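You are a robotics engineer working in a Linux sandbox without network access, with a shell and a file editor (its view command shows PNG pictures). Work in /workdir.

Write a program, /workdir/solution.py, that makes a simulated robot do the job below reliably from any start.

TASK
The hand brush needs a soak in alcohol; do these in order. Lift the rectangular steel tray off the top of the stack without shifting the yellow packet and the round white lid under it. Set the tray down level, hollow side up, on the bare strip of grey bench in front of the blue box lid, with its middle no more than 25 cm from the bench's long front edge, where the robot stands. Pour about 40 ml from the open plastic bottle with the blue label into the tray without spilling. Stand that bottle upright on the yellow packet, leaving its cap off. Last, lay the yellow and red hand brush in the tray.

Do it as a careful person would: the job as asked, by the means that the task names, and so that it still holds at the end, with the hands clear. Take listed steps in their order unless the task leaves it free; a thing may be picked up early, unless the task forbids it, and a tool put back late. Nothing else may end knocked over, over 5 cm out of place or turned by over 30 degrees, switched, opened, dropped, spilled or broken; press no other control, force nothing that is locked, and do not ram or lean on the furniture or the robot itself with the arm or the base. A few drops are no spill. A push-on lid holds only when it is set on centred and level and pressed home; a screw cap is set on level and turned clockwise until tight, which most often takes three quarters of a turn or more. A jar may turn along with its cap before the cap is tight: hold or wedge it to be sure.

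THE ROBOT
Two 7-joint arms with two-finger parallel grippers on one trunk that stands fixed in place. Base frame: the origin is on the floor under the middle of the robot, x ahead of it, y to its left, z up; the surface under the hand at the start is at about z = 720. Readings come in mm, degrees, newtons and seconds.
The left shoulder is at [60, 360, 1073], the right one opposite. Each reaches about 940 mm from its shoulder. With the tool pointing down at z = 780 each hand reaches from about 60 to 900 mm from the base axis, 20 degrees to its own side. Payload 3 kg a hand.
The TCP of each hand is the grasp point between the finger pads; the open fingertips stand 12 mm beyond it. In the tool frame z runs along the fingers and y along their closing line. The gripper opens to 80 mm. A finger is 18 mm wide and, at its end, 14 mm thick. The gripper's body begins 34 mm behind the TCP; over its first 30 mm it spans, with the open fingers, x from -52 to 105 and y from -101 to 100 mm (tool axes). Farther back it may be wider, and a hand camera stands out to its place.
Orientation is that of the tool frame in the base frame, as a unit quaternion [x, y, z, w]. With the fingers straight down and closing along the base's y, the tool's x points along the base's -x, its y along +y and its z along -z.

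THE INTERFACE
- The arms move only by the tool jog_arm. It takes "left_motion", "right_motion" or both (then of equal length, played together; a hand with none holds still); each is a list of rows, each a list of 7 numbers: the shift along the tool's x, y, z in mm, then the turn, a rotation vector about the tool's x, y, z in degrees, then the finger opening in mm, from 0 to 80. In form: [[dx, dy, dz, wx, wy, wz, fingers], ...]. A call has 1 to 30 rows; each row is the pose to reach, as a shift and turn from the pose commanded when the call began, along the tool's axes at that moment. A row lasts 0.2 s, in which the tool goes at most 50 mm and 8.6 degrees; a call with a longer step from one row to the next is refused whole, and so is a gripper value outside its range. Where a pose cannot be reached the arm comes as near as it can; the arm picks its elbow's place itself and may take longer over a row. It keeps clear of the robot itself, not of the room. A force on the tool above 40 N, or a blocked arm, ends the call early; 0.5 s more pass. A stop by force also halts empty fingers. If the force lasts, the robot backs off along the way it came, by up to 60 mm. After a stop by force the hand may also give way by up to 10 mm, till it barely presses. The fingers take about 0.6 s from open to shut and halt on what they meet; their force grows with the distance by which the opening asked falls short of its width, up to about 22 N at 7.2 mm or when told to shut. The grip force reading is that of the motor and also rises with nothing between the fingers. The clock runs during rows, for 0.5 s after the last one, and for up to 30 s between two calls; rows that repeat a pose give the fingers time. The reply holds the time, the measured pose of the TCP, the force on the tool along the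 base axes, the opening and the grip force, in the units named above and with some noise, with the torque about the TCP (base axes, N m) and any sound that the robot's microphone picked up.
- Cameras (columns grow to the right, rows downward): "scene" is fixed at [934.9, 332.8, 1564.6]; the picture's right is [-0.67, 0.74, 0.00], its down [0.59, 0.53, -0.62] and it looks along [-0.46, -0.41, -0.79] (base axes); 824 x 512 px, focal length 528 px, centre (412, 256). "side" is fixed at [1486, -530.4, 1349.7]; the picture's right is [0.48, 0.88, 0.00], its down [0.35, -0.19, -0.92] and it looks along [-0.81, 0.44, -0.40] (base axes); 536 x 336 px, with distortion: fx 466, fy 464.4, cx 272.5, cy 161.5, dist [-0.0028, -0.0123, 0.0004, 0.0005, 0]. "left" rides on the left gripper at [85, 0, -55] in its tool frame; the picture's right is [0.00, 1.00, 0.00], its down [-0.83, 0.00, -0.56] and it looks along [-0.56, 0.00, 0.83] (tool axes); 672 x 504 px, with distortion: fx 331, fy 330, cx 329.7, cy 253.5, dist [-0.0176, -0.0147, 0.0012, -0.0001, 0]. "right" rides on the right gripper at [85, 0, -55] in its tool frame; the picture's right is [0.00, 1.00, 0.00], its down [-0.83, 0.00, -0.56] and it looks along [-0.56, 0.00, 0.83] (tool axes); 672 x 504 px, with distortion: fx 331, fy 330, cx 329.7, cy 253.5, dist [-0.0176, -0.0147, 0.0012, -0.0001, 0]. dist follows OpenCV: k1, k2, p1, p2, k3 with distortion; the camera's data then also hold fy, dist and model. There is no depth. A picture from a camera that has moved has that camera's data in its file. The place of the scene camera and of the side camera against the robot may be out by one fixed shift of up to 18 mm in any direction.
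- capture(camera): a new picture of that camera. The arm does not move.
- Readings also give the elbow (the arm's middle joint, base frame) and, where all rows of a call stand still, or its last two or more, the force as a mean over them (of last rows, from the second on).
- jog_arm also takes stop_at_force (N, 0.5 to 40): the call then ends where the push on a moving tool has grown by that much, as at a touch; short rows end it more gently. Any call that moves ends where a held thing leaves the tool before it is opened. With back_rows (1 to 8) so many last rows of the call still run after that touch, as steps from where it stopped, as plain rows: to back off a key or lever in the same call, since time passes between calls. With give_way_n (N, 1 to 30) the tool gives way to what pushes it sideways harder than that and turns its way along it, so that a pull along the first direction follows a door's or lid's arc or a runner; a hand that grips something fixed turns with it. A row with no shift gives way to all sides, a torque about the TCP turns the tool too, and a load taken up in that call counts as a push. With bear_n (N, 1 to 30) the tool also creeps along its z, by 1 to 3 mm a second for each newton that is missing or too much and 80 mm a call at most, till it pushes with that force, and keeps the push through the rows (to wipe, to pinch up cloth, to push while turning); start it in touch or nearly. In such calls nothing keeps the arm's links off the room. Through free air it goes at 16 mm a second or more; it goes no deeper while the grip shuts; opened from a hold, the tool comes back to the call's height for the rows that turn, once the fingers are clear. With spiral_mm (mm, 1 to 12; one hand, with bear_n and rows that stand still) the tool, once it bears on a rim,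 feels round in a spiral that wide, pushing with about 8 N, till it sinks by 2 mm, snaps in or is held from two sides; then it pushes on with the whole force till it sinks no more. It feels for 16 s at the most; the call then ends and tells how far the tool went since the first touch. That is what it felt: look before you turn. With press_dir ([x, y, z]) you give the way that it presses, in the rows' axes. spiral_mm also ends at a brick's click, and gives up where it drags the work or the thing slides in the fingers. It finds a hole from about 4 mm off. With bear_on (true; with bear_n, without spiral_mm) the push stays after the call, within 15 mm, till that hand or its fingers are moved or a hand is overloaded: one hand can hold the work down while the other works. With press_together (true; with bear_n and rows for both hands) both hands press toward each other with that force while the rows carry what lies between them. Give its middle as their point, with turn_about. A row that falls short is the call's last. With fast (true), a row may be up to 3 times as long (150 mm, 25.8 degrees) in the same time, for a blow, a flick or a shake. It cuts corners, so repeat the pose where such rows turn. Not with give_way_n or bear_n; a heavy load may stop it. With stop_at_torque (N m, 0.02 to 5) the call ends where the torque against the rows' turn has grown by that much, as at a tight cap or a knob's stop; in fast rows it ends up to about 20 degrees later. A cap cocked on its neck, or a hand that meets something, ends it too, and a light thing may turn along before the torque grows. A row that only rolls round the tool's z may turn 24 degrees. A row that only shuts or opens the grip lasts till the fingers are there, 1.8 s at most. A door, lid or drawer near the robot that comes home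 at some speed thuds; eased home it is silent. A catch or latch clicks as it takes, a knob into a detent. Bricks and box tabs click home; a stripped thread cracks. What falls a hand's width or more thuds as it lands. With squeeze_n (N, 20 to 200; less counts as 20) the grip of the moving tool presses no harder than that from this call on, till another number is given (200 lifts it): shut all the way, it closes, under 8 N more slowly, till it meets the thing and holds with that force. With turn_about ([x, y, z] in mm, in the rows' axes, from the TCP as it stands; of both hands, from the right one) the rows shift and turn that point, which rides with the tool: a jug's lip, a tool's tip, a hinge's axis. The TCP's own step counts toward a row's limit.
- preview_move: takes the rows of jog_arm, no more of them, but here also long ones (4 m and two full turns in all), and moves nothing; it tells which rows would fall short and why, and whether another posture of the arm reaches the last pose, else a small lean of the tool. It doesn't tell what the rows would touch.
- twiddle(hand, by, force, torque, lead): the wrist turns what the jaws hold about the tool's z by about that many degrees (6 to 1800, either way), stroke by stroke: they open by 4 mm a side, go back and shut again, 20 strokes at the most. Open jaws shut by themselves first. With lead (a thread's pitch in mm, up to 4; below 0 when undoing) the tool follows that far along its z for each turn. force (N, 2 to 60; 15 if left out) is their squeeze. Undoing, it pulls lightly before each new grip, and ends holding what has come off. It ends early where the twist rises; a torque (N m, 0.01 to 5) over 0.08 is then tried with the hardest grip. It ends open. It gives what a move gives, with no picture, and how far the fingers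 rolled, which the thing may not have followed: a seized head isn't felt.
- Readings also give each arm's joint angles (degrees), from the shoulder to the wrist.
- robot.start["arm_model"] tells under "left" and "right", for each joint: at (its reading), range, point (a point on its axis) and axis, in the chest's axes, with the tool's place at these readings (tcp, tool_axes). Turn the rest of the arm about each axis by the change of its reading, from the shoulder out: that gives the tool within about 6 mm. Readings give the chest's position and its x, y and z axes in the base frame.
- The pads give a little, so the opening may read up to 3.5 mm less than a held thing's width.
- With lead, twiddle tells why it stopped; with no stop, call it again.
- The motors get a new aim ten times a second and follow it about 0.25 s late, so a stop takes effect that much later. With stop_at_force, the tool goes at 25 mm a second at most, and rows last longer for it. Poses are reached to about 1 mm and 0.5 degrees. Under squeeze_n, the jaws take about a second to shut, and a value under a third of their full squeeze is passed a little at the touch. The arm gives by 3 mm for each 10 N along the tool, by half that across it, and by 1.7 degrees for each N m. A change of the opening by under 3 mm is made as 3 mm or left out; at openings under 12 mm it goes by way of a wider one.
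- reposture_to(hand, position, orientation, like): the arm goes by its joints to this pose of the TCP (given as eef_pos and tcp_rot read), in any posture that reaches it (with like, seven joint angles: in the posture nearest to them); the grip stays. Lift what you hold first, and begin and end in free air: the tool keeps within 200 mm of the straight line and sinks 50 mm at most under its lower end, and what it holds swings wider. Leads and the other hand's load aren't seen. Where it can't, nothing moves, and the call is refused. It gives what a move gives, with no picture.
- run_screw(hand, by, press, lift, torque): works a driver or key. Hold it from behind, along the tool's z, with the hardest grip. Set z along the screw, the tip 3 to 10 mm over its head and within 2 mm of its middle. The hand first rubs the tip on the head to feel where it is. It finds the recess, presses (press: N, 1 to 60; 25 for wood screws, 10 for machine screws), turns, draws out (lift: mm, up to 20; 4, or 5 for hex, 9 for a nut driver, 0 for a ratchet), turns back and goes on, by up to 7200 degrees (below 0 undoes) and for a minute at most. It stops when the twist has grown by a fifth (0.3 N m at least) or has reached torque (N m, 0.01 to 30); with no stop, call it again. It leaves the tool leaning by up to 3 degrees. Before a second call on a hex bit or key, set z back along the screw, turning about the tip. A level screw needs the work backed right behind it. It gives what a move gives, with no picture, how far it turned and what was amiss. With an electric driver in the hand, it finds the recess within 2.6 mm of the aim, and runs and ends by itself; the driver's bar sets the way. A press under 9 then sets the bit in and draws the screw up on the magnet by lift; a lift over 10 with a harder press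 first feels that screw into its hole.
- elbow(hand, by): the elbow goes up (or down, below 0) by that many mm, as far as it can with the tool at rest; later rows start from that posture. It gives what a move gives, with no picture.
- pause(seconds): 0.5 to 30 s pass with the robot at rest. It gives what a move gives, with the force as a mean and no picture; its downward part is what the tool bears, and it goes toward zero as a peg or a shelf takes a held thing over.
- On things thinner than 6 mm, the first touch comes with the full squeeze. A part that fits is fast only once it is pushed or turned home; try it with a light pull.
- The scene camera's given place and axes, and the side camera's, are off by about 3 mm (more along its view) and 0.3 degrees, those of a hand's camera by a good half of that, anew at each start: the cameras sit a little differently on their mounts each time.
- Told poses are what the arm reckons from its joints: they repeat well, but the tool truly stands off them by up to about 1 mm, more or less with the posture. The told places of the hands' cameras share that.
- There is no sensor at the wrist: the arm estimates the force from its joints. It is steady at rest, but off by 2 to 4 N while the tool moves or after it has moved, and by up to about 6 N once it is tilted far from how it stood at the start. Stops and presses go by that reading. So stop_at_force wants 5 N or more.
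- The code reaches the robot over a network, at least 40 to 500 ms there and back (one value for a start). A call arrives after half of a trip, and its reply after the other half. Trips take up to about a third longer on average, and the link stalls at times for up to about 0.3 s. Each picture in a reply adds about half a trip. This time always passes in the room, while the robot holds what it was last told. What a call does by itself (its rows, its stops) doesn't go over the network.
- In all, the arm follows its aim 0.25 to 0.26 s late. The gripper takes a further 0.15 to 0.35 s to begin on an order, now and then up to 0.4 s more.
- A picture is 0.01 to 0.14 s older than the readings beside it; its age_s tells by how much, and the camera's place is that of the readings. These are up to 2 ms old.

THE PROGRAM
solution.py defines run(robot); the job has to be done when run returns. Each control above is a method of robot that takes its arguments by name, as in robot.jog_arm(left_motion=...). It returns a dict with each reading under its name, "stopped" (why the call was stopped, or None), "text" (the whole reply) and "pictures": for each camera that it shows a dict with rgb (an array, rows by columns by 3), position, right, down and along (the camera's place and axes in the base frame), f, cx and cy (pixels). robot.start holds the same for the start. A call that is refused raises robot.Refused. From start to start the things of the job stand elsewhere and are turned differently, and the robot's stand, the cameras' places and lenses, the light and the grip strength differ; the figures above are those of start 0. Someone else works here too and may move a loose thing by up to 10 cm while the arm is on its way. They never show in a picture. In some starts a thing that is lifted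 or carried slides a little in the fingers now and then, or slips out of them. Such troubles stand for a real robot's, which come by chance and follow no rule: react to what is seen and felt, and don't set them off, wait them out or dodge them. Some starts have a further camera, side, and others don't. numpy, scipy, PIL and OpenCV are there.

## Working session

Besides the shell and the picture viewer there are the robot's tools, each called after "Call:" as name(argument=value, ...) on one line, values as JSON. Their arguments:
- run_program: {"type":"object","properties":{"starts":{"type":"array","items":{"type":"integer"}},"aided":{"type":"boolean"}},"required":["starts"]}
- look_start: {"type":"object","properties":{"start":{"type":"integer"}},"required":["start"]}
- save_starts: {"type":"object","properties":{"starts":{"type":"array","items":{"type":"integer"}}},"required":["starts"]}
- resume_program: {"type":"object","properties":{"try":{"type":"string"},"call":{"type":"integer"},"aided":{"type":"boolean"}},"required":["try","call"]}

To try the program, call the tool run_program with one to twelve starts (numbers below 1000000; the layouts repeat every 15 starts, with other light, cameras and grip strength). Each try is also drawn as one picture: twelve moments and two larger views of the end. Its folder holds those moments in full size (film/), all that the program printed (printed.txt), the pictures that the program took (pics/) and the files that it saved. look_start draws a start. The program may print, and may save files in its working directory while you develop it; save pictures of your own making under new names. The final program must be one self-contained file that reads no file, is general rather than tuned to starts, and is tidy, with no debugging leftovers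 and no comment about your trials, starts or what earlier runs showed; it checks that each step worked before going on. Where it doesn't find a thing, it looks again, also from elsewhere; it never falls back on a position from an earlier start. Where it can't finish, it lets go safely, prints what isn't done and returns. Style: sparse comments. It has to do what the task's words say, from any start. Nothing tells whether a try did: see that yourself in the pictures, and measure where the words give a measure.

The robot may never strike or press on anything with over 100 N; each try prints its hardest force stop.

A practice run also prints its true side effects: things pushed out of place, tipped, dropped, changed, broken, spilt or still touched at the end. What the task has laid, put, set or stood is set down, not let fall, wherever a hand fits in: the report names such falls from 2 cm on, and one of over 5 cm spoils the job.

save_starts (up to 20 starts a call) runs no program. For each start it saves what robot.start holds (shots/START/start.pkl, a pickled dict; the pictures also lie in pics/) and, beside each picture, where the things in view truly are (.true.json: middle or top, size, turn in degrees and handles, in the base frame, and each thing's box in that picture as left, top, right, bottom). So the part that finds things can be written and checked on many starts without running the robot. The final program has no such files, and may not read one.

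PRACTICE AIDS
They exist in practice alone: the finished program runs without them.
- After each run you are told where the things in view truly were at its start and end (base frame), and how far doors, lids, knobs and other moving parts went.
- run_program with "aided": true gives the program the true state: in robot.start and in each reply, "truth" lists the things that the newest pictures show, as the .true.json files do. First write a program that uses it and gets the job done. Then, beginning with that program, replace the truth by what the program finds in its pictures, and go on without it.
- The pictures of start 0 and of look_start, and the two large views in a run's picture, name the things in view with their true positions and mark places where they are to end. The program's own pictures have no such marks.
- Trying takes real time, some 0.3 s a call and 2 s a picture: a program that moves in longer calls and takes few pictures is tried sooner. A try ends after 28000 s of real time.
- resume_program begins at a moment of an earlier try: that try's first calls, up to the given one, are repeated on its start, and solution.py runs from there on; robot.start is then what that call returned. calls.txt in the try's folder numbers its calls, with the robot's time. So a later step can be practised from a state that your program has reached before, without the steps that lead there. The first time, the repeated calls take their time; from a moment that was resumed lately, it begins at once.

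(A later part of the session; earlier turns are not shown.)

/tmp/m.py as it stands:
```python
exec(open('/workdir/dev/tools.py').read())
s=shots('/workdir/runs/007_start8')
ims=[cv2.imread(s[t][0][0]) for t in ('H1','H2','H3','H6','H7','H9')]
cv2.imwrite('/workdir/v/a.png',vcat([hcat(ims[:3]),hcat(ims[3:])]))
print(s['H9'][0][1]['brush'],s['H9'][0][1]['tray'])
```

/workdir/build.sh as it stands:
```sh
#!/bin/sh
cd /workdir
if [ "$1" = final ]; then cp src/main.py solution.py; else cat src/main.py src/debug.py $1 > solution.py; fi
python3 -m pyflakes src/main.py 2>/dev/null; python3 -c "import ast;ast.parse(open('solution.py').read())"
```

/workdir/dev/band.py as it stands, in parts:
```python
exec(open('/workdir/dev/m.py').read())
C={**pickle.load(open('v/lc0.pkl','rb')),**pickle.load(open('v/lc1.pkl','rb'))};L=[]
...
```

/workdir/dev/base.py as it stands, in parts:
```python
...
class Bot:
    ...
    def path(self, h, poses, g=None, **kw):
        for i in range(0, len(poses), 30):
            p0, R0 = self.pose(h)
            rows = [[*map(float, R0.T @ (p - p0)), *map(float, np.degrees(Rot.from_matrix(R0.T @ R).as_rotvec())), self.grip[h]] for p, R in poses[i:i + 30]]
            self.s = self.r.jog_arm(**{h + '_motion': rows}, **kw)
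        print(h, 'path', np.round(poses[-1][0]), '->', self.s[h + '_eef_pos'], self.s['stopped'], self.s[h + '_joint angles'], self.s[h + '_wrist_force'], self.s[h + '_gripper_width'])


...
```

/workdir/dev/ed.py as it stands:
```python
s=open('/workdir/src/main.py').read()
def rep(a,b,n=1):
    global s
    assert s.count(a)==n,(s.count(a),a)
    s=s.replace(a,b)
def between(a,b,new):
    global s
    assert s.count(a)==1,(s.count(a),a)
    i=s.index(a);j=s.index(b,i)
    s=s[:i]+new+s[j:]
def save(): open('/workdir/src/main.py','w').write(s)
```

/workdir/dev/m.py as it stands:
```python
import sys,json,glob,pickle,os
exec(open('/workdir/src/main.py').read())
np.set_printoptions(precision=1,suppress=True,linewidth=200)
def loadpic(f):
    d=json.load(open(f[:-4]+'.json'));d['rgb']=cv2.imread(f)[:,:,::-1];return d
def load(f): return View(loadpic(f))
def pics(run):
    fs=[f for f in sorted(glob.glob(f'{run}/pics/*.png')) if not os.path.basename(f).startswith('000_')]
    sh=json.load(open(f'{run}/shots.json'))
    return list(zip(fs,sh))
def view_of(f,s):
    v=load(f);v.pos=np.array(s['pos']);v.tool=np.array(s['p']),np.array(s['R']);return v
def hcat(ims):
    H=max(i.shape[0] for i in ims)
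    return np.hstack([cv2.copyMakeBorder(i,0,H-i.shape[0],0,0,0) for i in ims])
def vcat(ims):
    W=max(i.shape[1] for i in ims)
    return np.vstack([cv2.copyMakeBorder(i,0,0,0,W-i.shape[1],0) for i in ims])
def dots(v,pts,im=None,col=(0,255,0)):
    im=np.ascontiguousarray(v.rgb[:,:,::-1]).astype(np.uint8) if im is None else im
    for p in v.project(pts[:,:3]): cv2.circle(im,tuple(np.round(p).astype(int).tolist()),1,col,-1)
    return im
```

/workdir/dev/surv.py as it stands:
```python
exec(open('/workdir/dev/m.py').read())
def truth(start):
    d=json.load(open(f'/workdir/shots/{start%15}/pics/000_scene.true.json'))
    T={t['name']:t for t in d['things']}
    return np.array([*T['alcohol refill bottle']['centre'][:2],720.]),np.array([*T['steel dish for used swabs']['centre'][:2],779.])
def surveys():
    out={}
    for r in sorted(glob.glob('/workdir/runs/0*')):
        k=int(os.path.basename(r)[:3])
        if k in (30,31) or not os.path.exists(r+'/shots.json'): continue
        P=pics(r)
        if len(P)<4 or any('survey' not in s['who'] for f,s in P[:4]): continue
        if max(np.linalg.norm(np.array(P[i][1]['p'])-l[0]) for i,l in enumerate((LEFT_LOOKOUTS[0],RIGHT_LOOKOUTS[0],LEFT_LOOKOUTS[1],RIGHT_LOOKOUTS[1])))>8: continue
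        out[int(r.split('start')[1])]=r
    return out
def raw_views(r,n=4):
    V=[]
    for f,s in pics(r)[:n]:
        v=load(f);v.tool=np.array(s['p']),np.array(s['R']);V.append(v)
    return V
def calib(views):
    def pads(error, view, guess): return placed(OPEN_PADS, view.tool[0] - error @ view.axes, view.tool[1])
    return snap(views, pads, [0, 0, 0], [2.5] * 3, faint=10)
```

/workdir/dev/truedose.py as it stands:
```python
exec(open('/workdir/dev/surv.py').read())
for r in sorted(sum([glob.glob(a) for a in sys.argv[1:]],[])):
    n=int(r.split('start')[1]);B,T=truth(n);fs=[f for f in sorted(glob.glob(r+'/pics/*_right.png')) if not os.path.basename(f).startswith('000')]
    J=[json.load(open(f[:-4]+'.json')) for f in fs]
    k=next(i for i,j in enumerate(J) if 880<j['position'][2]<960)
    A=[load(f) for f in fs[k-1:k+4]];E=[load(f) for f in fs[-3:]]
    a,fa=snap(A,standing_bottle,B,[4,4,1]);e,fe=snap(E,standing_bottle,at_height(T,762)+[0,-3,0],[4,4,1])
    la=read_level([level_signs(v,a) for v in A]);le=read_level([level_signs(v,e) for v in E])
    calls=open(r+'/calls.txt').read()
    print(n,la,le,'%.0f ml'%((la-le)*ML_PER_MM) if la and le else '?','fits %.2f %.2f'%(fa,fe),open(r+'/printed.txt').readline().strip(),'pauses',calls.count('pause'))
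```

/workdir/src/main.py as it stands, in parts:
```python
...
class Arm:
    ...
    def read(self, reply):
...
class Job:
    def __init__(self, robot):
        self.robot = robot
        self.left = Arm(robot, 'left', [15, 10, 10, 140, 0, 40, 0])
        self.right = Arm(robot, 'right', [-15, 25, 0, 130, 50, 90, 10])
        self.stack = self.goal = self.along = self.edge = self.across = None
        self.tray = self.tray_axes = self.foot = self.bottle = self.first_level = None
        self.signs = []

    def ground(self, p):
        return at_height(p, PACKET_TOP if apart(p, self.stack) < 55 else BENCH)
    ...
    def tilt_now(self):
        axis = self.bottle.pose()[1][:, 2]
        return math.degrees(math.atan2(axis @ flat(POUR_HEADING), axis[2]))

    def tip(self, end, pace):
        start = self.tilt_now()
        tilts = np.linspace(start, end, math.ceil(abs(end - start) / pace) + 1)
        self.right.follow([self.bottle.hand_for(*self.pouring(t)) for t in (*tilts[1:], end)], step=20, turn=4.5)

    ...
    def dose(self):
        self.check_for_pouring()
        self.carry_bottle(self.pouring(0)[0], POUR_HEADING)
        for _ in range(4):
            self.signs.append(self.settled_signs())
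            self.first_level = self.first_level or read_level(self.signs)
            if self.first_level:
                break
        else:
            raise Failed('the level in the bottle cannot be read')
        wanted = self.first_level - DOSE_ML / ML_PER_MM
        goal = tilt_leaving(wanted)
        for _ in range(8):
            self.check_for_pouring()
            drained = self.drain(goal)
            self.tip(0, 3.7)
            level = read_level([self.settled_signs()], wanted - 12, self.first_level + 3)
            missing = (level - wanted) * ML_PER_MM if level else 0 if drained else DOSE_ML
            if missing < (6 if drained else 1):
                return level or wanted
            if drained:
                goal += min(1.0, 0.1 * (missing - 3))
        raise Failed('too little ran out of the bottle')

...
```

View /workdir/v/a.png

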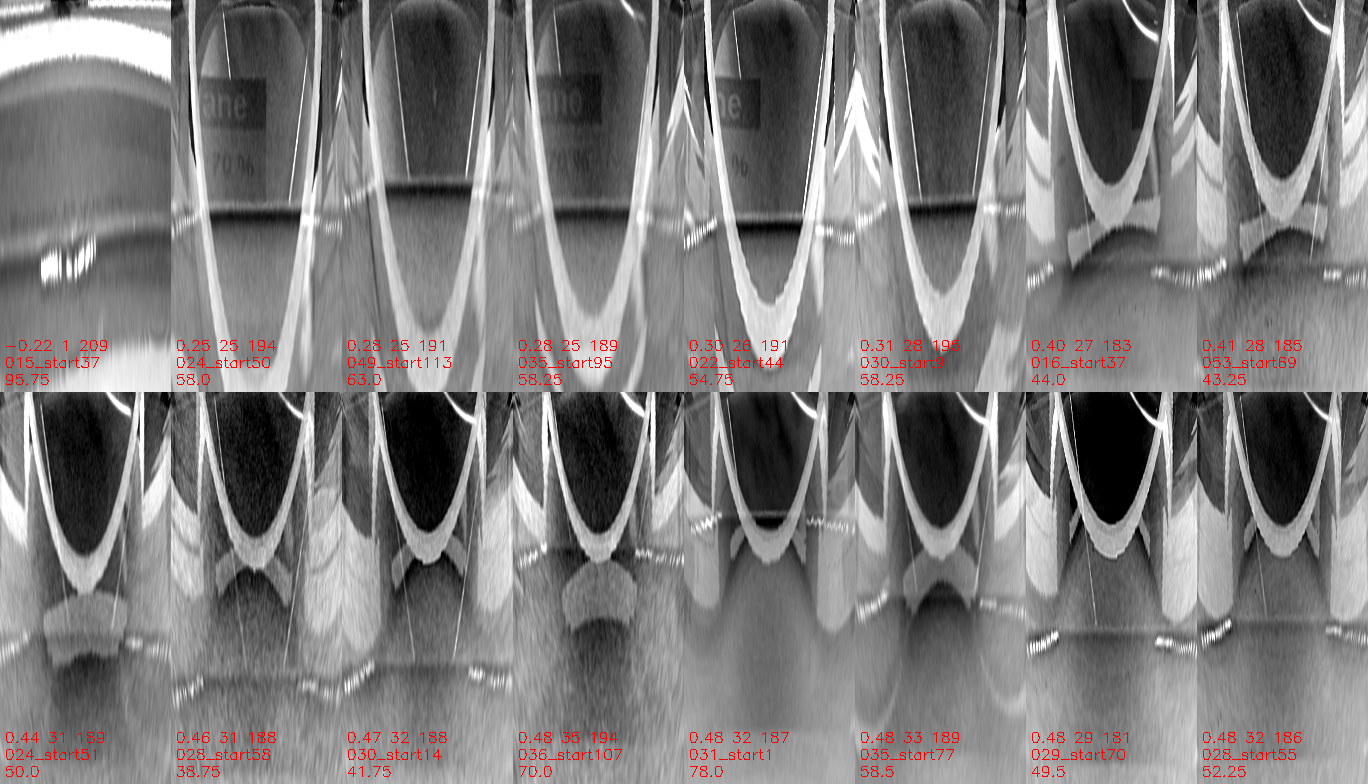

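```bash
cd /workdir; python3 - <<'E'
exec(open('/workdir/dev/ed.py').read())
rep("""        self.signs = []

""","""        self.signs, self.steepest = [], 0

""")
rep("""        start = self.tilt_now()
""","""        start = self.tilt_now()
        self.steepest = max(self.steepest, start, end)
""")
rep("""            if missing < (6 if drained else 1):
""","""            # A reflection can pass for a low level, so the tilt has to bear the reading out.
            if missing < (6 if drained else 1) and self.steepest > goal - 2:
""")
save()
E
cp src/main.py src/main_v14.py; ./build.sh final; cmp solution.py src/main.py && echo built; sed -n 876,942p solution.py
```

```text
built
    def tilt_now(self):
        axis = self.bottle.pose()[1][:, 2]
        return math.degrees(math.atan2(axis @ flat(POUR_HEADING), axis[2]))

    def tip(self, end, pace):
        start = self.tilt_now()
        self.steepest = max(self.steepest, start, end)
        tilts = np.linspace(start, end, math.ceil(abs(end - start) / pace) + 1)
        self.right.follow([self.bottle.hand_for(*self.pouring(t)) for t in (*tilts[1:], end)], step=20, turn=4.5)

    def drain(self, goal):
        """Tips the bottle to the goal tilt and lets it run out; gives up if it slides in the fingers."""
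        for short, pace in ((36, 4), (20, 2), (8, 1.5), (3, 0.8), (0, 0.6)):
            self.tip(goal - short, pace)
            self.bottle.check()
            if self.bottle.slid or short == 36 and self.watch_tray() > 8:
                return False
        # The joints stick a little, and a tenth of a degree is worth a millilitre.
        for _ in range(3):
            if self.tilt_now() < goal - 0.1:
                self.tip(goal, 0.6)
        self.right.pause(5)
        self.bottle.check()
        return not self.bottle.slid

    def settled_signs(self):
        """Holds the bottle upright and looks at its level."""
        self.bottle.check()
        self.right.move(*self.bottle.hand_for(*self.pouring(0)), step=10, turn=2)
        self.right.pause(2)
        return np.mean([self.bottle.level_signs() for _ in range(2)], 0)

    def check_for_pouring(self):
        self.watch_tray()
        if self.bottle.loose() or self.tray_astray():
            raise Retake('the bottle or the tray has shifted')

    def dose(self):
        self.check_for_pouring()
        self.carry_bottle(self.pouring(0)[0], POUR_HEADING)
        for _ in range(4):
            self.signs.append(self.settled_signs())
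            self.first_level = self.first_level or read_level(self.signs)
            if self.first_level:
                break
        else:
            raise Failed('the level in the bottle cannot be read')
        wanted = self.first_level - DOSE_ML / ML_PER_MM
        goal = tilt_leaving(wanted)
        for _ in range(8):
            self.check_for_pouring()
            drained = self.drain(goal)
            self.tip(0, 3.7)
            level = read_level([self.settled_signs()], wanted - 12, self.first_level + 3)
            missing = (level - wanted) * ML_PER_MM if level else 0 if drained else DOSE_ML
            # A reflection can pass for a low level, so the tilt has to bear the reading out.
            if missing < (6 if drained else 1) and self.steepest > goal - 2:
                return level or wanted
            if drained:
                goal += min(1.0, 0.1 * (missing - 3))
        raise Failed('too little ran out of the bottle')

    def pour(self):
        level = self.with_bottle(self.dose)
        print(f'Poured about {(self.first_level - level) * ML_PER_MM:.0f} ml.')

    def set_bottle_down(self, spot, heading):
```

Call:
run_program(starts=[80207,80208,80209,80210,80211,80212,80213,80214,80215,80216,80217,80218])

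```text
start 80207: the program ran to its end; ended at 263 s after 165 calls; force stops 0; side effects: none; picture: runs/067_start80207/film.png
truly, at the start (base frame, mm): steel dish for used swabs middle [430.0, 50.0, 771.0], turned -90.0 degrees; bench front top [428.0, 220.0, 720.0], turned -90.0 degrees; alcohol refill bottle middle [393.0, -254.0, 795.0], turned 8.0 degrees; yellow taped packet middle [430.0, 50.0, 747.0], turned -90.0 degrees; yellow hand brush middle [870.0, 112.0, 732.0], turned -73.0 degrees; blue screw cap middle [550.0, -200.0, 728.0], turned -90.0 degrees; black right sandal middle [766.0, 309.0, 760.0], turned 136.0 degrees; pale blue toothbrush middle [765.0, 141.0, 727.0], turned 95.0 degrees; white pail lid middle [430.0, 50.0, 726.0], turned -90.0 degrees
truly, at the end (base frame, mm): steel dish for used swabs middle [449.0, 264.0, 729.0], turned -90.0 degrees; bench front top [428.0, 220.0, 720.0], turned -90.0 degrees; alcohol refill bottle middle [432.0, 45.0, 837.0], turned 17.0 degrees; yellow taped packet middle [430.0, 50.0, 747.0], turned -90.0 degrees; yellow hand brush middle [448.0, 287.0, 738.0], turned -92.0 degrees; blue screw cap middle [550.0, -200.0, 728.0], turned -90.0 degrees; cream brush cup middle [660.0, -520.0, 768.0], turned -90.0 degrees; black right sandal middle [766.0, 309.0, 760.0], turned 136.0 degrees
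truly, parts that move: steel pump dish slides from 0 (shut) to 6 (open) mm: -0 at the start, -0 to -0 on the way, -0 at the end
Poured about 43 ml.
All steps are done.

start 80208: the program ran to its end; ended at 154 s after 104 calls; force stops 0; side effects: none; picture: runs/067_start80208/film.png
truly, at the start (base frame, mm): steel dish for used swabs middle [380.0, 0.0, 771.0], turned -90.0 degrees; bench front top [378.0, 170.0, 720.0], turned -90.0 degrees; alcohol refill bottle middle [483.0, -346.0, 795.0], turned -1.0 degrees; yellow taped packet middle [380.0, 0.0, 747.0], turned -90.0 degrees; yellow hand brush middle [820.0, 62.0, 732.0], turned -73.0 degrees; black right sandal middle [716.0, 260.0, 760.0], turned 136.0 degrees; blue screw cap middle [500.0, -250.0, 728.0], turned -90.0 degrees; pale blue toothbrush middle [715.0, 91.0, 727.0], turned 95.0 degrees; steel pump dish middle [930.0, 242.0, 815.0], slid to -0.0 (shut 0.0, open 6.0); steel pump collar middle [930.0, 242.0, 768.0], turned -81.0 degrees
truly, at the end (base frame, mm): steel dish for used swabs middle [406.0, 216.0, 729.0], turned -90.0 degrees; bench front top [378.0, 170.0, 720.0], turned -90.0 degrees; alcohol refill bottle middle [378.0, -5.0, 837.0], turned 37.0 degrees; yellow taped packet middle [380.0, 0.0, 747.0], turned -90.0 degrees; yellow hand brush middle [402.0, 237.0, 738.0], turned -91.0 degrees; blue screw cap middle [500.0, -250.0, 728.0], turned -90.0 degrees; cream brush cup middle [610.0, -570.0, 768.0], turned -90.0 degrees; black right sandal middle [716.0, 260.0, 760.0], turned 136.0 degrees
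truly, parts that move: steel pump dish slides from 0 (shut) to 6 (open) mm: -0 at the start, -0 to -0 on the way, -0 at the end
Poured about 40 ml.
All steps are done.

start 80209: the program ran to its end; ended at 147 s after 106 calls; force stops 0; side effects: none; picture: runs/067_start80209/film.png
truly, at the start (base frame, mm): steel dish for used swabs middle [380.0, 50.0, 771.0], turned -90.0 degrees; bench front top [378.0, 220.0, 720.0], turned -90.0 degrees; alcohol refill bottle middle [420.0, -232.0, 795.0], turned 78.0 degrees; yellow taped packet middle [380.0, 50.0, 747.0], turned -90.0 degrees; yellow hand brush middle [820.0, 112.0, 732.0], turned -73.0 degrees; blue screw cap middle [500.0, -200.0, 728.0], turned -90.0 degrees; black right sandal middle [716.0, 309.0, 760.0], turned 136.0 degrees; white wipe middle [775.0, -41.0, 750.0], its own corners [[770.0, 37.0, 747.0], [708.0, -105.0, 721.0], [822.0, -129.0, 720.0], [794.0, 31.0, 744.0]], 58% lying open; pale blue toothbrush middle [715.0, 141.0, 727.0], turned 95.0 degrees; white pail lid middle [380.0, 50.0, 726.0], turned -90.0 degrees; yellow tape roll middle [780.0, 2.0, 735.0], turned -50.0 degrees; steel pump dish middle [930.0, 292.0, 815.0], slid to -0.0 (shut 0.0, open 6.0)
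truly, at the end (base frame, mm): steel dish for used swabs middle [405.0, 266.0, 729.0], turned -90.0 degrees; bench front top [378.0, 220.0, 720.0], turned -90.0 degrees; alcohol refill bottle middle [380.0, 46.0, 837.0], turned 103.0 degrees; yellow taped packet middle [380.0, 50.0, 747.0], turned -90.0 degrees; yellow hand brush middle [404.0, 287.0, 738.0], turned -90.0 degrees; blue screw cap middle [500.0, -200.0, 728.0], turned -90.0 degrees; cream brush cup middle [610.0, -520.0, 768.0], turned -90.0 degrees; black right sandal middle [716.0, 309.0, 760.0], turned 136.0 degrees
truly, parts that move: steel pump dish slides from 0 (shut) to 6 (open) mm: -0 at the start, -0 to -0 on the way, -0 at the end
Poured about 41 ml.
All steps are done.

start 80210: the program ran to its end; ended at 165 s after 105 calls; force stops 0; side effects: none; picture: runs/067_start80210/film.png
truly, at the start (base frame, mm): steel dish for used swabs middle [380.0, 0.0, 771.0], turned -90.0 degrees; bench front top [378.0, 170.0, 720.0], turned -90.0 degrees; alcohol refill bottle middle [402.0, -351.0, 795.0], turned 105.0 degrees; yellow taped packet middle [380.0, 0.0, 747.0], turned -90.0 degrees; yellow hand brush middle [820.0, 62.0, 732.0], turned -73.0 degrees; blue screw cap middle [500.0, -250.0, 728.0], turned -90.0 degrees; black right sandal middle [716.0, 260.0, 760.0], turned 136.0 degrees; pale blue toothbrush middle [715.0, 91.0, 727.0], turned 95.0 degrees; cream brush cup middle [610.0, -570.0, 768.0], turned -90.0 degrees; white pail lid middle [380.0, 0.0, 726.0], turned -90.0 degrees
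truly, at the end (base frame, mm): steel dish for used swabs middle [407.0, 216.0, 729.0], turned -90.0 degrees; bench front top [378.0, 170.0, 720.0], turned -90.0 degrees; alcohol refill bottle middle [380.0, -6.0, 837.0], turned 127.0 degrees; yellow taped packet middle [380.0, 0.0, 747.0], turned -90.0 degrees; yellow hand brush middle [406.0, 241.0, 738.0], turned -91.0 degrees; blue screw cap middle [500.0, -250.0, 728.0], turned -90.0 degrees; cream brush cup middle [610.0, -570.0, 768.0], turned -90.0 degrees; black right sandal middle [716.0, 260.0, 760.0], turned 136.0 degrees
truly, parts that move: steel pump dish slides from 0 (shut) to 6 (open) mm: -0 at the start, -0 to -0 on the way, -0 at the end
Poured about 47 ml.
All steps are done.

start 80211: the program ran to its end; ended at 149 s after 104 calls; force stops 0; side effects: none; picture: runs/067_start80211/film.png
truly, at the start (base frame, mm): steel dish for used swabs middle [380.0, 0.0, 771.0], turned -90.0 degrees; bench front top [378.0, 170.0, 720.0], turned -90.0 degrees; alcohol refill bottle middle [362.0, -130.0, 795.0], turned 14.0 degrees; yellow taped packet middle [380.0, 0.0, 747.0], turned -90.0 degrees; yellow hand brush middle [820.0, 62.0, 732.0], turned -73.0 degrees; blue screw cap middle [500.0, -250.0, 728.0], turned -90.0 degrees; black right sandal middle [716.0, 259.0, 760.0], turned 136.0 degrees; pale blue toothbrush middle [715.0, 91.0, 727.0], turned 95.0 degrees; white wipe middle [775.0, -91.0, 750.0], its own corners [[769.0, -13.0, 747.0], [708.0, -155.0, 721.0], [822.0, -179.0, 720.0], [794.0, -19.0, 744.0]], 58% lying open; cotton swab middle [868.0, 389.0, 747.0], turned -74.0 degrees; cotton swab middle [865.0, 395.0, 743.0], turned -99.0 degrees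; cotton swab middle [867.0, 384.0, 741.0], turned -66.0 degrees; steel pump dish middle [930.0, 242.0, 815.0], slid to -0.0 (shut 0.0, open 6.0); cotton swab middle [870.0, 394.0, 743.0], turned -99.0 degrees; cotton swab middle [871.0, 386.0, 741.0], turned -66.0 degrees; cotton swab middle [876.0, 397.0, 746.0], turned -99.0 degrees
truly, at the end (base frame, mm): steel dish for used swabs middle [404.0, 213.0, 729.0], turned -90.0 degrees; bench front top [378.0, 170.0, 720.0], turned -90.0 degrees; alcohol refill bottle middle [382.0, -4.0, 837.0], turned 30.0 degrees; yellow taped packet middle [380.0, 0.0, 747.0], turned -90.0 degrees; yellow hand brush middle [404.0, 238.0, 738.0], turned -92.0 degrees; blue screw cap middle [500.0, -250.0, 728.0], turned -90.0 degrees; cream brush cup middle [610.0, -570.0, 768.0], turned -90.0 degrees; black right sandal middle [716.0, 259.0, 760.0], turned 136.0 degrees
truly, parts that move: steel pump dish slides from 0 (shut) to 6 (open) mm: -0 at the start, -0 to -0 on the way, -0 at the end
Poured about 42 ml.
All steps are done.

start 80212: the program ran to its end; ended at 141 s after 106 calls; force stops 0; side effects: none; picture: runs/067_start80212/film.png
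truly, at the start (base frame, mm): steel dish for used swabs middle [380.0, 0.0, 771.0], turned -90.0 degrees; bench front top [378.0, 170.0, 720.0], turned -90.0 degrees; alcohol refill bottle middle [504.0, -39.0, 795.0], turned -101.0 degrees; yellow taped packet middle [380.0, 0.0, 747.0], turned -90.0 degrees; yellow hand brush middle [820.0, 62.0, 732.0], turned -73.0 degrees; black right sandal middle [716.0, 259.0, 760.0], turned 136.0 degrees; pale blue toothbrush middle [715.0, 91.0, 727.0], turned 95.0 degrees; blue screw cap middle [500.0, -250.0, 728.0], turned -90.0 degrees; white wipe middle [775.0, -91.0, 750.0], its own corners [[769.0, -13.0, 747.0], [708.0, -155.0, 721.0], [822.0, -179.0, 720.0], [794.0, -19.0, 744.0]], 58% lying open; steel pump dish middle [930.0, 242.0, 815.0], slid to -0.0 (shut 0.0, open 6.0); cotton swab middle [868.0, 389.0, 747.0], turned -74.0 degrees; cotton swab middle [865.0, 395.0, 743.0], turned -99.0 degrees; cotton swab middle [867.0, 384.0, 741.0], turned -66.0 degrees; steel pump collar middle [930.0, 242.0, 768.0], turned -81.0 degrees; cotton swab middle [870.0, 394.0, 743.0], turned -99.0 degrees; cotton swab middle [871.0, 386.0, 741.0], turned -66.0 degrees
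truly, at the end (base frame, mm): steel dish for used swabs middle [406.0, 214.0, 729.0], turned -90.0 degrees; bench front top [378.0, 170.0, 720.0], turned -90.0 degrees; alcohol refill bottle middle [380.0, -2.0, 837.0], turned -57.0 degrees; yellow taped packet middle [380.0, 0.0, 747.0], turned -90.0 degrees; yellow hand brush middle [405.0, 235.0, 738.0], turned -90.0 degrees; blue screw cap middle [500.0, -250.0, 728.0], turned -90.0 degrees; cream brush cup middle [610.0, -570.0, 768.0], turned -90.0 degrees; black right sandal middle [716.0, 259.0, 760.0], turned 136.0 degrees
truly, parts that move: steel pump dish slides from 0 (shut) to 6 (open) mm: -0 at the start, -0 to -0 on the way, -0 at the end
Poured about 43 ml.
All steps are done.

start 80213: the program ran to its end; ended at 166 s after 104 calls; force stops 0; side effects: none; picture: runs/067_start80213/film.png
truly, at the start (base frame, mm): steel dish for used swabs middle [430.0, 50.0, 771.0], turned -90.0 degrees; bench front top [428.0, 220.0, 720.0], turned -90.0 degrees; alcohol refill bottle middle [383.0, -257.0, 795.0], turned 8.0 degrees; yellow taped packet middle [430.0, 50.0, 747.0], turned -90.0 degrees; yellow hand brush middle [870.0, 112.0, 732.0], turned -73.0 degrees; blue screw cap middle [550.0, -200.0, 728.0], turned -90.0 degrees; white pail lid middle [430.0, 50.0, 726.0], turned -90.0 degrees; black right sandal middle [766.0, 309.0, 760.0], turned 136.0 degrees
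truly, at the end (base frame, mm): steel dish for used swabs middle [454.0, 264.0, 729.0], turned -90.0 degrees; bench front top [428.0, 220.0, 720.0], turned -90.0 degrees; alcohol refill bottle middle [428.0, 47.0, 837.0], turned 18.0 degrees; yellow taped packet middle [430.0, 50.0, 747.0], turned -90.0 degrees; yellow hand brush middle [452.0, 288.0, 738.0], turned -91.0 degrees; blue screw cap middle [550.0, -200.0, 728.0], turned -90.0 degrees; cream brush cup middle [660.0, -520.0, 768.0], turned -90.0 degrees; black right sandal middle [766.0, 309.0, 760.0], turned 136.0 degrees
truly, parts that move: steel pump dish slides from 0 (shut) to 6 (open) mm: -0 at the start, -0 to -0 on the way, -0 at the end
Poured about 40 ml.
All steps are done.

start 80214: the program ran to its end; ended at 143 s after 104 calls; force stops 0; side effects: none; picture: runs/067_start80214/film.png
truly, at the start (base frame, mm): steel dish for used swabs middle [430.0, 50.0, 771.0], turned -90.0 degrees; bench front top [428.0, 220.0, 720.0], turned -90.0 degrees; alcohol refill bottle middle [387.0, -306.0, 795.0], turned 5.0 degrees; yellow taped packet middle [430.0, 50.0, 747.0], turned -90.0 degrees; yellow hand brush middle [870.0, 112.0, 732.0], turned -73.0 degrees; blue screw cap middle [550.0, -200.0, 728.0], turned -90.0 degrees; black right sandal middle [766.0, 309.0, 760.0], turned 136.0 degrees; white wipe middle [825.0, -41.0, 750.0], its own corners [[820.0, 37.0, 747.0], [758.0, -105.0, 721.0], [872.0, -129.0, 720.0], [844.0, 31.0, 744.0]], 58% lying open; pale blue toothbrush middle [765.0, 141.0, 727.0], turned 95.0 degrees; white pail lid middle [430.0, 50.0, 726.0], turned -90.0 degrees; yellow tape roll middle [830.0, 2.0, 735.0], turned -50.0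 degrees
truly, at the end (base frame, mm): steel dish for used swabs middle [455.0, 264.0, 729.0], turned -90.0 degrees; bench front top [428.0, 220.0, 720.0], turned -90.0 degrees; alcohol refill bottle middle [431.0, 48.0, 837.0], turned 14.0 degrees; yellow taped packet middle [430.0, 50.0, 747.0], turned -90.0 degrees; yellow hand brush middle [454.0, 287.0, 738.0], turned -90.0 degrees; blue screw cap middle [550.0, -200.0, 728.0], turned -90.0 degrees; cream brush cup middle [660.0, -520.0, 768.0], turned -90.0 degrees; black right sandal middle [766.0, 309.0, 760.0], turned 136.0 degrees
truly, parts that move: steel pump dish slides from 0 (shut) to 6 (open) mm: -0 at the start, -0 to -0 on the way, -0 at the end
Poured about 39 ml.
All steps are done.

start 80215: the program ran to its end; ended at 155 s after 104 calls; force stops 0; side effects: none; picture: runs/067_start80215/film.png
truly, at the start (base frame, mm): steel dish for used swabs middle [380.0, 0.0, 771.0], turned -90.0 degrees; bench front top [378.0, 170.0, 720.0], turned -90.0 degrees; alcohol refill bottle middle [469.0, -382.0, 795.0], turned -85.0 degrees; yellow taped packet middle [380.0, 0.0, 747.0], turned -90.0 degrees; yellow hand brush middle [820.0, 62.0, 732.0], turned -73.0 degrees; black right sandal middle [716.0, 259.0, 760.0], turned 136.0 degrees; blue screw cap middle [500.0, -250.0, 728.0], turned -90.0 degrees; pale blue toothbrush middle [715.0, 91.0, 727.0], turned 95.0 degrees; steel pump dish middle [930.0, 242.0, 815.0], slid to -0.0 (shut 0.0, open 6.0); steel pump collar middle [930.0, 242.0, 768.0], turned -81.0 degrees; cotton swab middle [868.0, 389.0, 747.0], turned -74.0 degrees; cotton swab middle [867.0, 384.0, 741.0], turned -66.0 degrees; cotton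 swab middle [865.0, 395.0, 743.0], turned -99.0 degrees; cotton swab middle [870.0, 394.0, 743.0], turned -99.0 degrees; cotton swab middle [876.0, 397.0, 746.0], turned -99.0 degrees; cotton swab middle [871.0, 380.0, 735.0], turned -51.0 degrees
truly, at the end (base frame, mm): steel dish for used swabs middle [407.0, 213.0, 729.0], turned -90.0 degrees; bench front top [378.0, 170.0, 720.0], turned -90.0 degrees; alcohol refill bottle middle [377.0, -1.0, 837.0], turned -50.0 degrees; yellow taped packet middle [380.0, 0.0, 747.0], turned -90.0 degrees; yellow hand brush middle [405.0, 234.0, 738.0], turned -90.0 degrees; blue screw cap middle [500.0, -250.0, 728.0], turned -90.0 degrees; cream brush cup middle [610.0, -570.0, 768.0], turned -90.0 degrees; black right sandal middle [716.0, 259.0, 760.0], turned 136.0 degrees
truly, parts that move: steel pump dish slides from 0 (shut) to 6 (open) mm: -0 at the start, -0 to -0 on the way, -0 at the end
Poured about 39 ml.
All steps are done.

start 80216: the program ran to its end; ended at 177 s after 124 calls; force stops 0; side effects: none; picture: runs/067_start80216/film.png
truly, at the start (base frame, mm): steel dish for used swabs middle [380.0, 0.0, 771.0], turned -90.0 degrees; bench front top [378.0, 170.0, 720.0], turned -90.0 degrees; alcohol refill bottle middle [287.0, -350.0, 795.0], turned 156.0 degrees; yellow taped packet middle [380.0, 0.0, 747.0], turned -90.0 degrees; yellow hand brush middle [820.0, 62.0, 732.0], turned -73.0 degrees; blue screw cap middle [500.0, -250.0, 728.0], turned -90.0 degrees; cream brush cup middle [610.0, -570.0, 768.0], turned -90.0 degrees; white wipe middle [775.0, -91.0, 750.0], its own corners [[769.0, -13.0, 747.0], [708.0, -155.0, 721.0], [822.0, -179.0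, 720.0], [794.0, -19.0, 744.0]], 58% lying open; black right sandal middle [716.0, 259.0, 760.0], turned 136.0 degrees; yellow tape roll middle [780.0, -48.0, 735.0], turned -50.0 degrees; pale blue toothbrush middle [715.0, 91.0, 727.0], turned 95.0 degrees; sponge middle [750.0, -610.0, 736.0]
truly, at the end (base frame, mm): steel dish for used swabs middle [403.0, 214.0, 729.0], turned -90.0 degrees; bench front top [378.0, 170.0, 720.0], turned -90.0 degrees; alcohol refill bottle middle [379.0, -4.0, 837.0], turned 161.0 degrees; yellow taped packet middle [380.0, 0.0, 747.0], turned -90.0 degrees; yellow hand brush middle [403.0, 235.0, 738.0], turned -91.0 degrees; blue screw cap middle [500.0, -250.0, 728.0], turned -90.0 degrees; cream brush cup middle [610.0, -570.0, 768.0], turned -90.0 degrees; black right sandal middle [716.0, 259.0, 760.0], turned 136.0 degrees
truly, parts that move: steel pump dish slides from 0 (shut) to 6 (open) mm: -0 at the start, -0 to -0 on the way, -0 at the end
Poured about 41 ml.
All steps are done.

start 80217: the program ran to its end; ended at 166 s after 104 calls; force stops 0; side effects: none; picture: runs/067_start80217/film.png
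truly, at the start (base frame, mm): steel dish for used swabs middle [380.0, -50.0, 771.0], turned -90.0 degrees; bench front top [378.0, 120.0, 720.0], turned -90.0 degrees; alcohol refill bottle middle [348.0, -279.0, 795.0], turned 98.0 degrees; yellow taped packet middle [380.0, -50.0, 747.0], turned -90.0 degrees; yellow hand brush middle [820.0, 12.0, 732.0], turned -73.0 degrees; blue screw cap middle [500.0, -300.0, 728.0], turned -90.0 degrees; black right sandal middle [716.0, 209.0, 760.0], turned 136.0 degrees; white pail lid middle [380.0, -50.0, 726.0], turned -90.0 degrees; white wipe middle [775.0, -141.0, 750.0], its own corners [[769.0, -63.0, 747.0], [708.0, -205.0, 721.0], [821.0, -229.0, 720.0], [794.0, -69.0, 744.0]], 58% lying open; pale blue toothbrush middle [715.0, 41.0, 727.0], turned 95.0 degrees; cream brush cup middle [610.0, -620.0, 768.0], turned -90.0 degrees
truly, at the end (base frame, mm): steel dish for used swabs middle [402.0, 163.0, 729.0], turned -90.0 degrees; bench front top [378.0, 120.0, 720.0], turned -90.0 degrees; alcohol refill bottle middle [377.0, -52.0, 837.0], turned 111.0 degrees; yellow taped packet middle [380.0, -50.0, 747.0], turned -90.0 degrees; yellow hand brush middle [401.0, 184.0, 738.0], turned -91.0 degrees; blue screw cap middle [500.0, -300.0, 728.0], turned -90.0 degrees; cream brush cup middle [610.0, -620.0, 768.0], turned -90.0 degrees; white pail lid middle [380.0, -50.0, 726.0], turned -90.0 degrees
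truly, parts that move: steel pump dish slides from 0 (shut) to 6 (open) mm: -0 at the start, -0 to -0 on the way, -0 at the end
Poured about 45 ml.
All steps are done.

start 80218: the program ran to its end; ended at 228 s after 152 calls; force stops 0; side effects: hand brush tipped; picture: runs/067_start80218/film.png
truly, at the start (base frame, mm): steel dish for used swabs middle [380.0, 0.0, 771.0], turned -90.0 degrees; bench front top [378.0, 170.0, 720.0], turned -90.0 degrees; alcohol refill bottle middle [346.0, -385.0, 795.0], turned -36.0 degrees; yellow taped packet middle [380.0, 0.0, 747.0], turned -90.0 degrees; yellow hand brush middle [820.0, 62.0, 732.0], turned -73.0 degrees; black right sandal middle [716.0, 259.0, 760.0], turned 136.0 degrees; pale blue toothbrush middle [715.0, 91.0, 727.0], turned 95.0 degrees; blue screw cap middle [500.0, -250.0, 728.0], turned -90.0 degrees; steel pump dish middle [930.0, 242.0, 815.0], slid to -0.0 (shut 0.0, open 6.0); white pail lid middle [380.0, 0.0, 726.0], turned -90.0 degrees; yellow tape roll middle [780.0, -48.0, 735.0], turned -50.0 degrees; steel pump collar middle [930.0, 242.0, 768.0], turned -81.0 degrees; white wipe middle [775.0, -91.0, 750.0], its own corners [[769.0, -13.0, 747.0], [708.0, -155.0, 721.0], [822.0, -179.0, 720.0], [794.0, -19.0, 744.0]], 58% lying open
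truly, at the end (base frame, mm): steel dish for used swabs middle [405.0, 212.0, 729.0], turned -90.0 degrees; bench front top [378.0, 170.0, 720.0], turned -90.0 degrees; alcohol refill bottle middle [379.0, -3.0, 837.0], turned -22.0 degrees; yellow taped packet middle [380.0, 0.0, 747.0], turned -90.0 degrees; yellow hand brush middle [420.0, 241.0, 745.0], turned -97.0 degrees; blue screw cap middle [500.0, -250.0, 728.0], turned -90.0 degrees; cream brush cup middle [610.0, -570.0, 768.0], turned -90.0 degrees; black right sandal middle [716.0, 260.0, 760.0], turned 136.0 degrees
truly, parts that move: steel pump dish slides from 0 (shut) to 6 (open) mm: -0 at the start, -0 to -0 on the way, -0 at the end
Poured about 39 ml.
All steps are done.
```

View /workdir/runs/067_start80218/film.png

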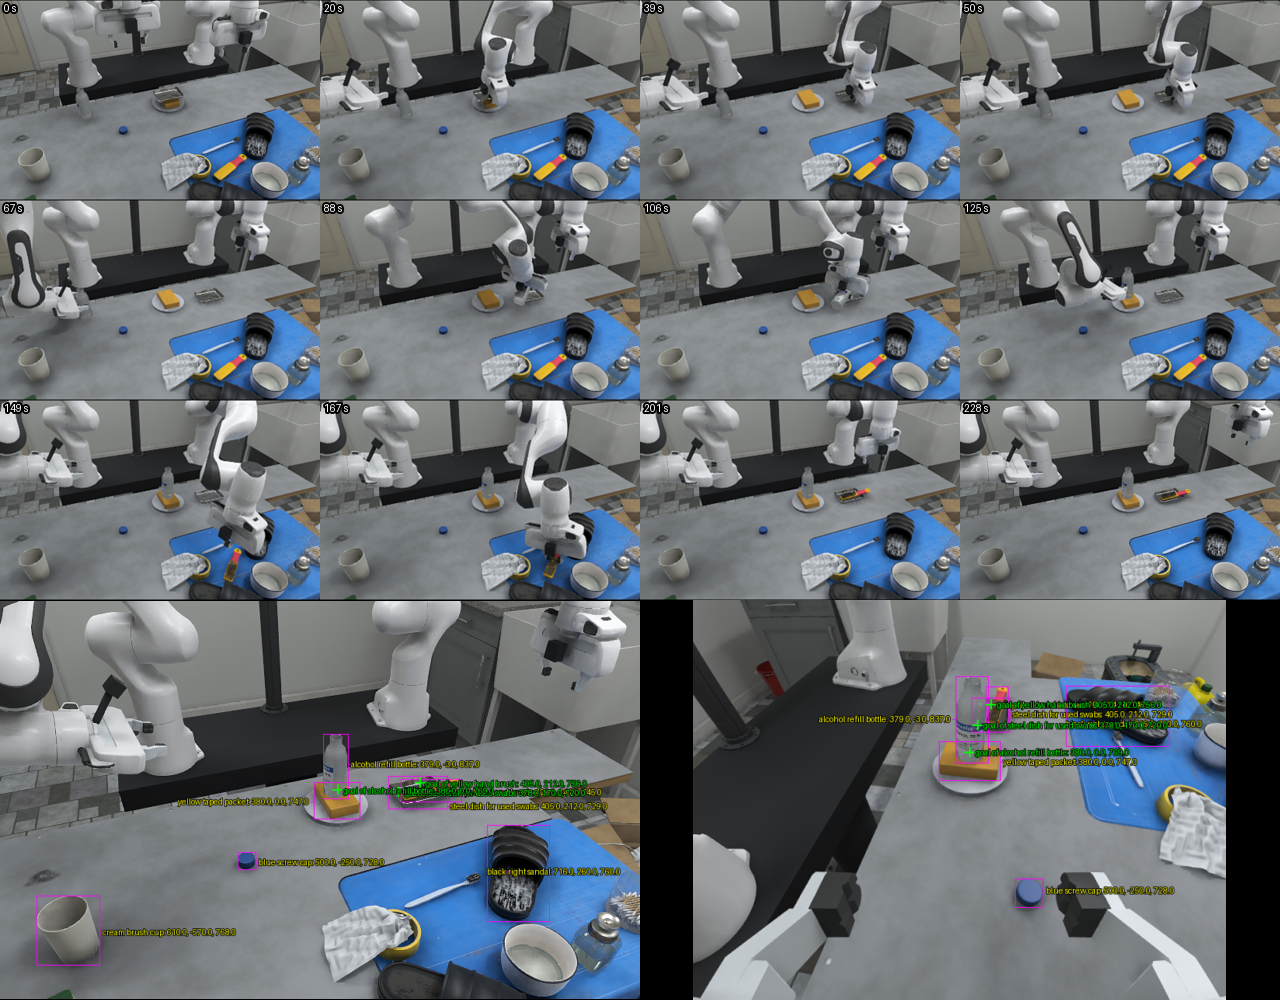

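```bash
cd /workdir; python3 dev/truedose.py 'runs/067_*'; for s in 80207 80216 80218; do awk '{printf "%s ", ($4=="capture"?"c"$1:($4=="jog_arm"?"j":($4=="pause"?"P":"R")))} END{print ""}' runs/067_start$s/calls.txt; done; python3 - <<'E'
exec(open('/workdir/dev/m.py').read())
fs=sorted(glob.glob('runs/067_start80218/pics/*_left.png'))[-12:]
ims=[]
for f in fs:
    im=cv2.resize(cv2.imread(f),None,fx=0.55,fy=0.55,interpolation=cv2.INTER_AREA);cv2.putText(im,os.path.basename(f)[:3],(4,16),0,0.6,(0,255,0),2);ims.append(im)
cv2.imwrite('v/a.png',vcat([hcat(ims[i:i+4]) for i in (0,4,8)]))
E
```

```text
80207 67.75 48.5 40 ml fits 0.37 0.38 Poured about 43 ml. pauses 3
80208 66.75 47.25 40 ml fits 0.37 0.45 Poured about 40 ml. pauses 3
80209 69.75 49.5 42 ml fits 0.40 0.41 Poured about 41 ml. pauses 3
80210 77.25 55.5 45 ml fits 0.42 0.44 Poured about 47 ml. pauses 3
80211 59.25 39.25 41 ml fits 0.34 0.38 Poured about 42 ml. pauses 3
80212 71.0 49.5 44 ml fits 0.50 0.48 Poured about 43 ml. pauses 3
80213 78.0 59.25 39 ml fits 0.47 0.49 Poured about 40 ml. pauses 3
80214 78.25 59.5 39 ml fits 0.38 0.34 Poured about 39 ml. pauses 3
80215 57.5 43.5 29 ml fits 0.34 0.44 Poured about 39 ml. pauses 3
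80216 78.75 58.0 43 ml fits 0.50 0.47 Poured about 41 ml. pauses 4
80217 67.25 45.75 44 ml fits 0.38 0.41 Poured about 45 ml. pauses 3
80218 72.75 54.5 38 ml fits 0.40 0.45 Poured about 39 ml. pauses 6
R R c3 c4 R R c7 c8 j c10 c11 j j c14 j j j j j j j j j j j c26 j j c29 j c31 j c33 j c35 j c37 j c39 c40 j j c43 c44 c45 j c47 j c49 j j j c53 j c55 j c57 j c59 j c61 j c63 j c65 j c67 j c69 c70 j j c73 j c75 j c77 j j j c81 j c83 j c85 j c87 j c89 j c91 j c93 j c95 j c97 c98 j j c101 c102 j c104 j P c107 c108 c109 j c111 c112 j c114 j c116 j c118 j c120 j P c123 j c125 j P c128 c129 j c131 c132 j c134 j j j c138 j c140 j c142 j c144 R c146 R c148 j c150 j c152 j j j j j j j j j j j c164 j 
R R c3 c4 R R c7 c8 j c10 c11 j j c14 j j j j j j j j j j j c26 j j c29 j c31 j c33 j c35 j c37 j c39 c40 j j c43 c44 j c46 j P c49 c50 c51 j c53 c54 j c56 j c58 j c60 j c62 j c64 j P c67 c68 c69 j c71 c72 j c74 j c76 j c78 j c80 P c82 j c84 j P c87 c88 j c90 c91 j c93 j j j c97 j c99 j c101 j c103 R c105 R c107 j c109 j c111 j j j j j j j j j j j c123 j 
R R c3 c4 R R c7 c8 j c10 c11 j j c14 j j j j j j j j c23 c24 j j c27 j j j j j j j j j j c38 j j c41 j c43 j c45 j c47 j c49 j c51 c52 j j c55 c56 j c58 j P c61 c62 c63 j c65 c66 j c68 j c70 j c72 j c74 j P c77 j c79 j P c82 c83 j c85 c86 j c88 j j j c92 j c94 j c96 j c98 R c100 R c102 j c104 j c106 j j j j P j j j R c116 j c118 j c120 j j j j j j j j j j c131 j j j P j j j j j c141 j j j P j j j j j c151 j 
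```

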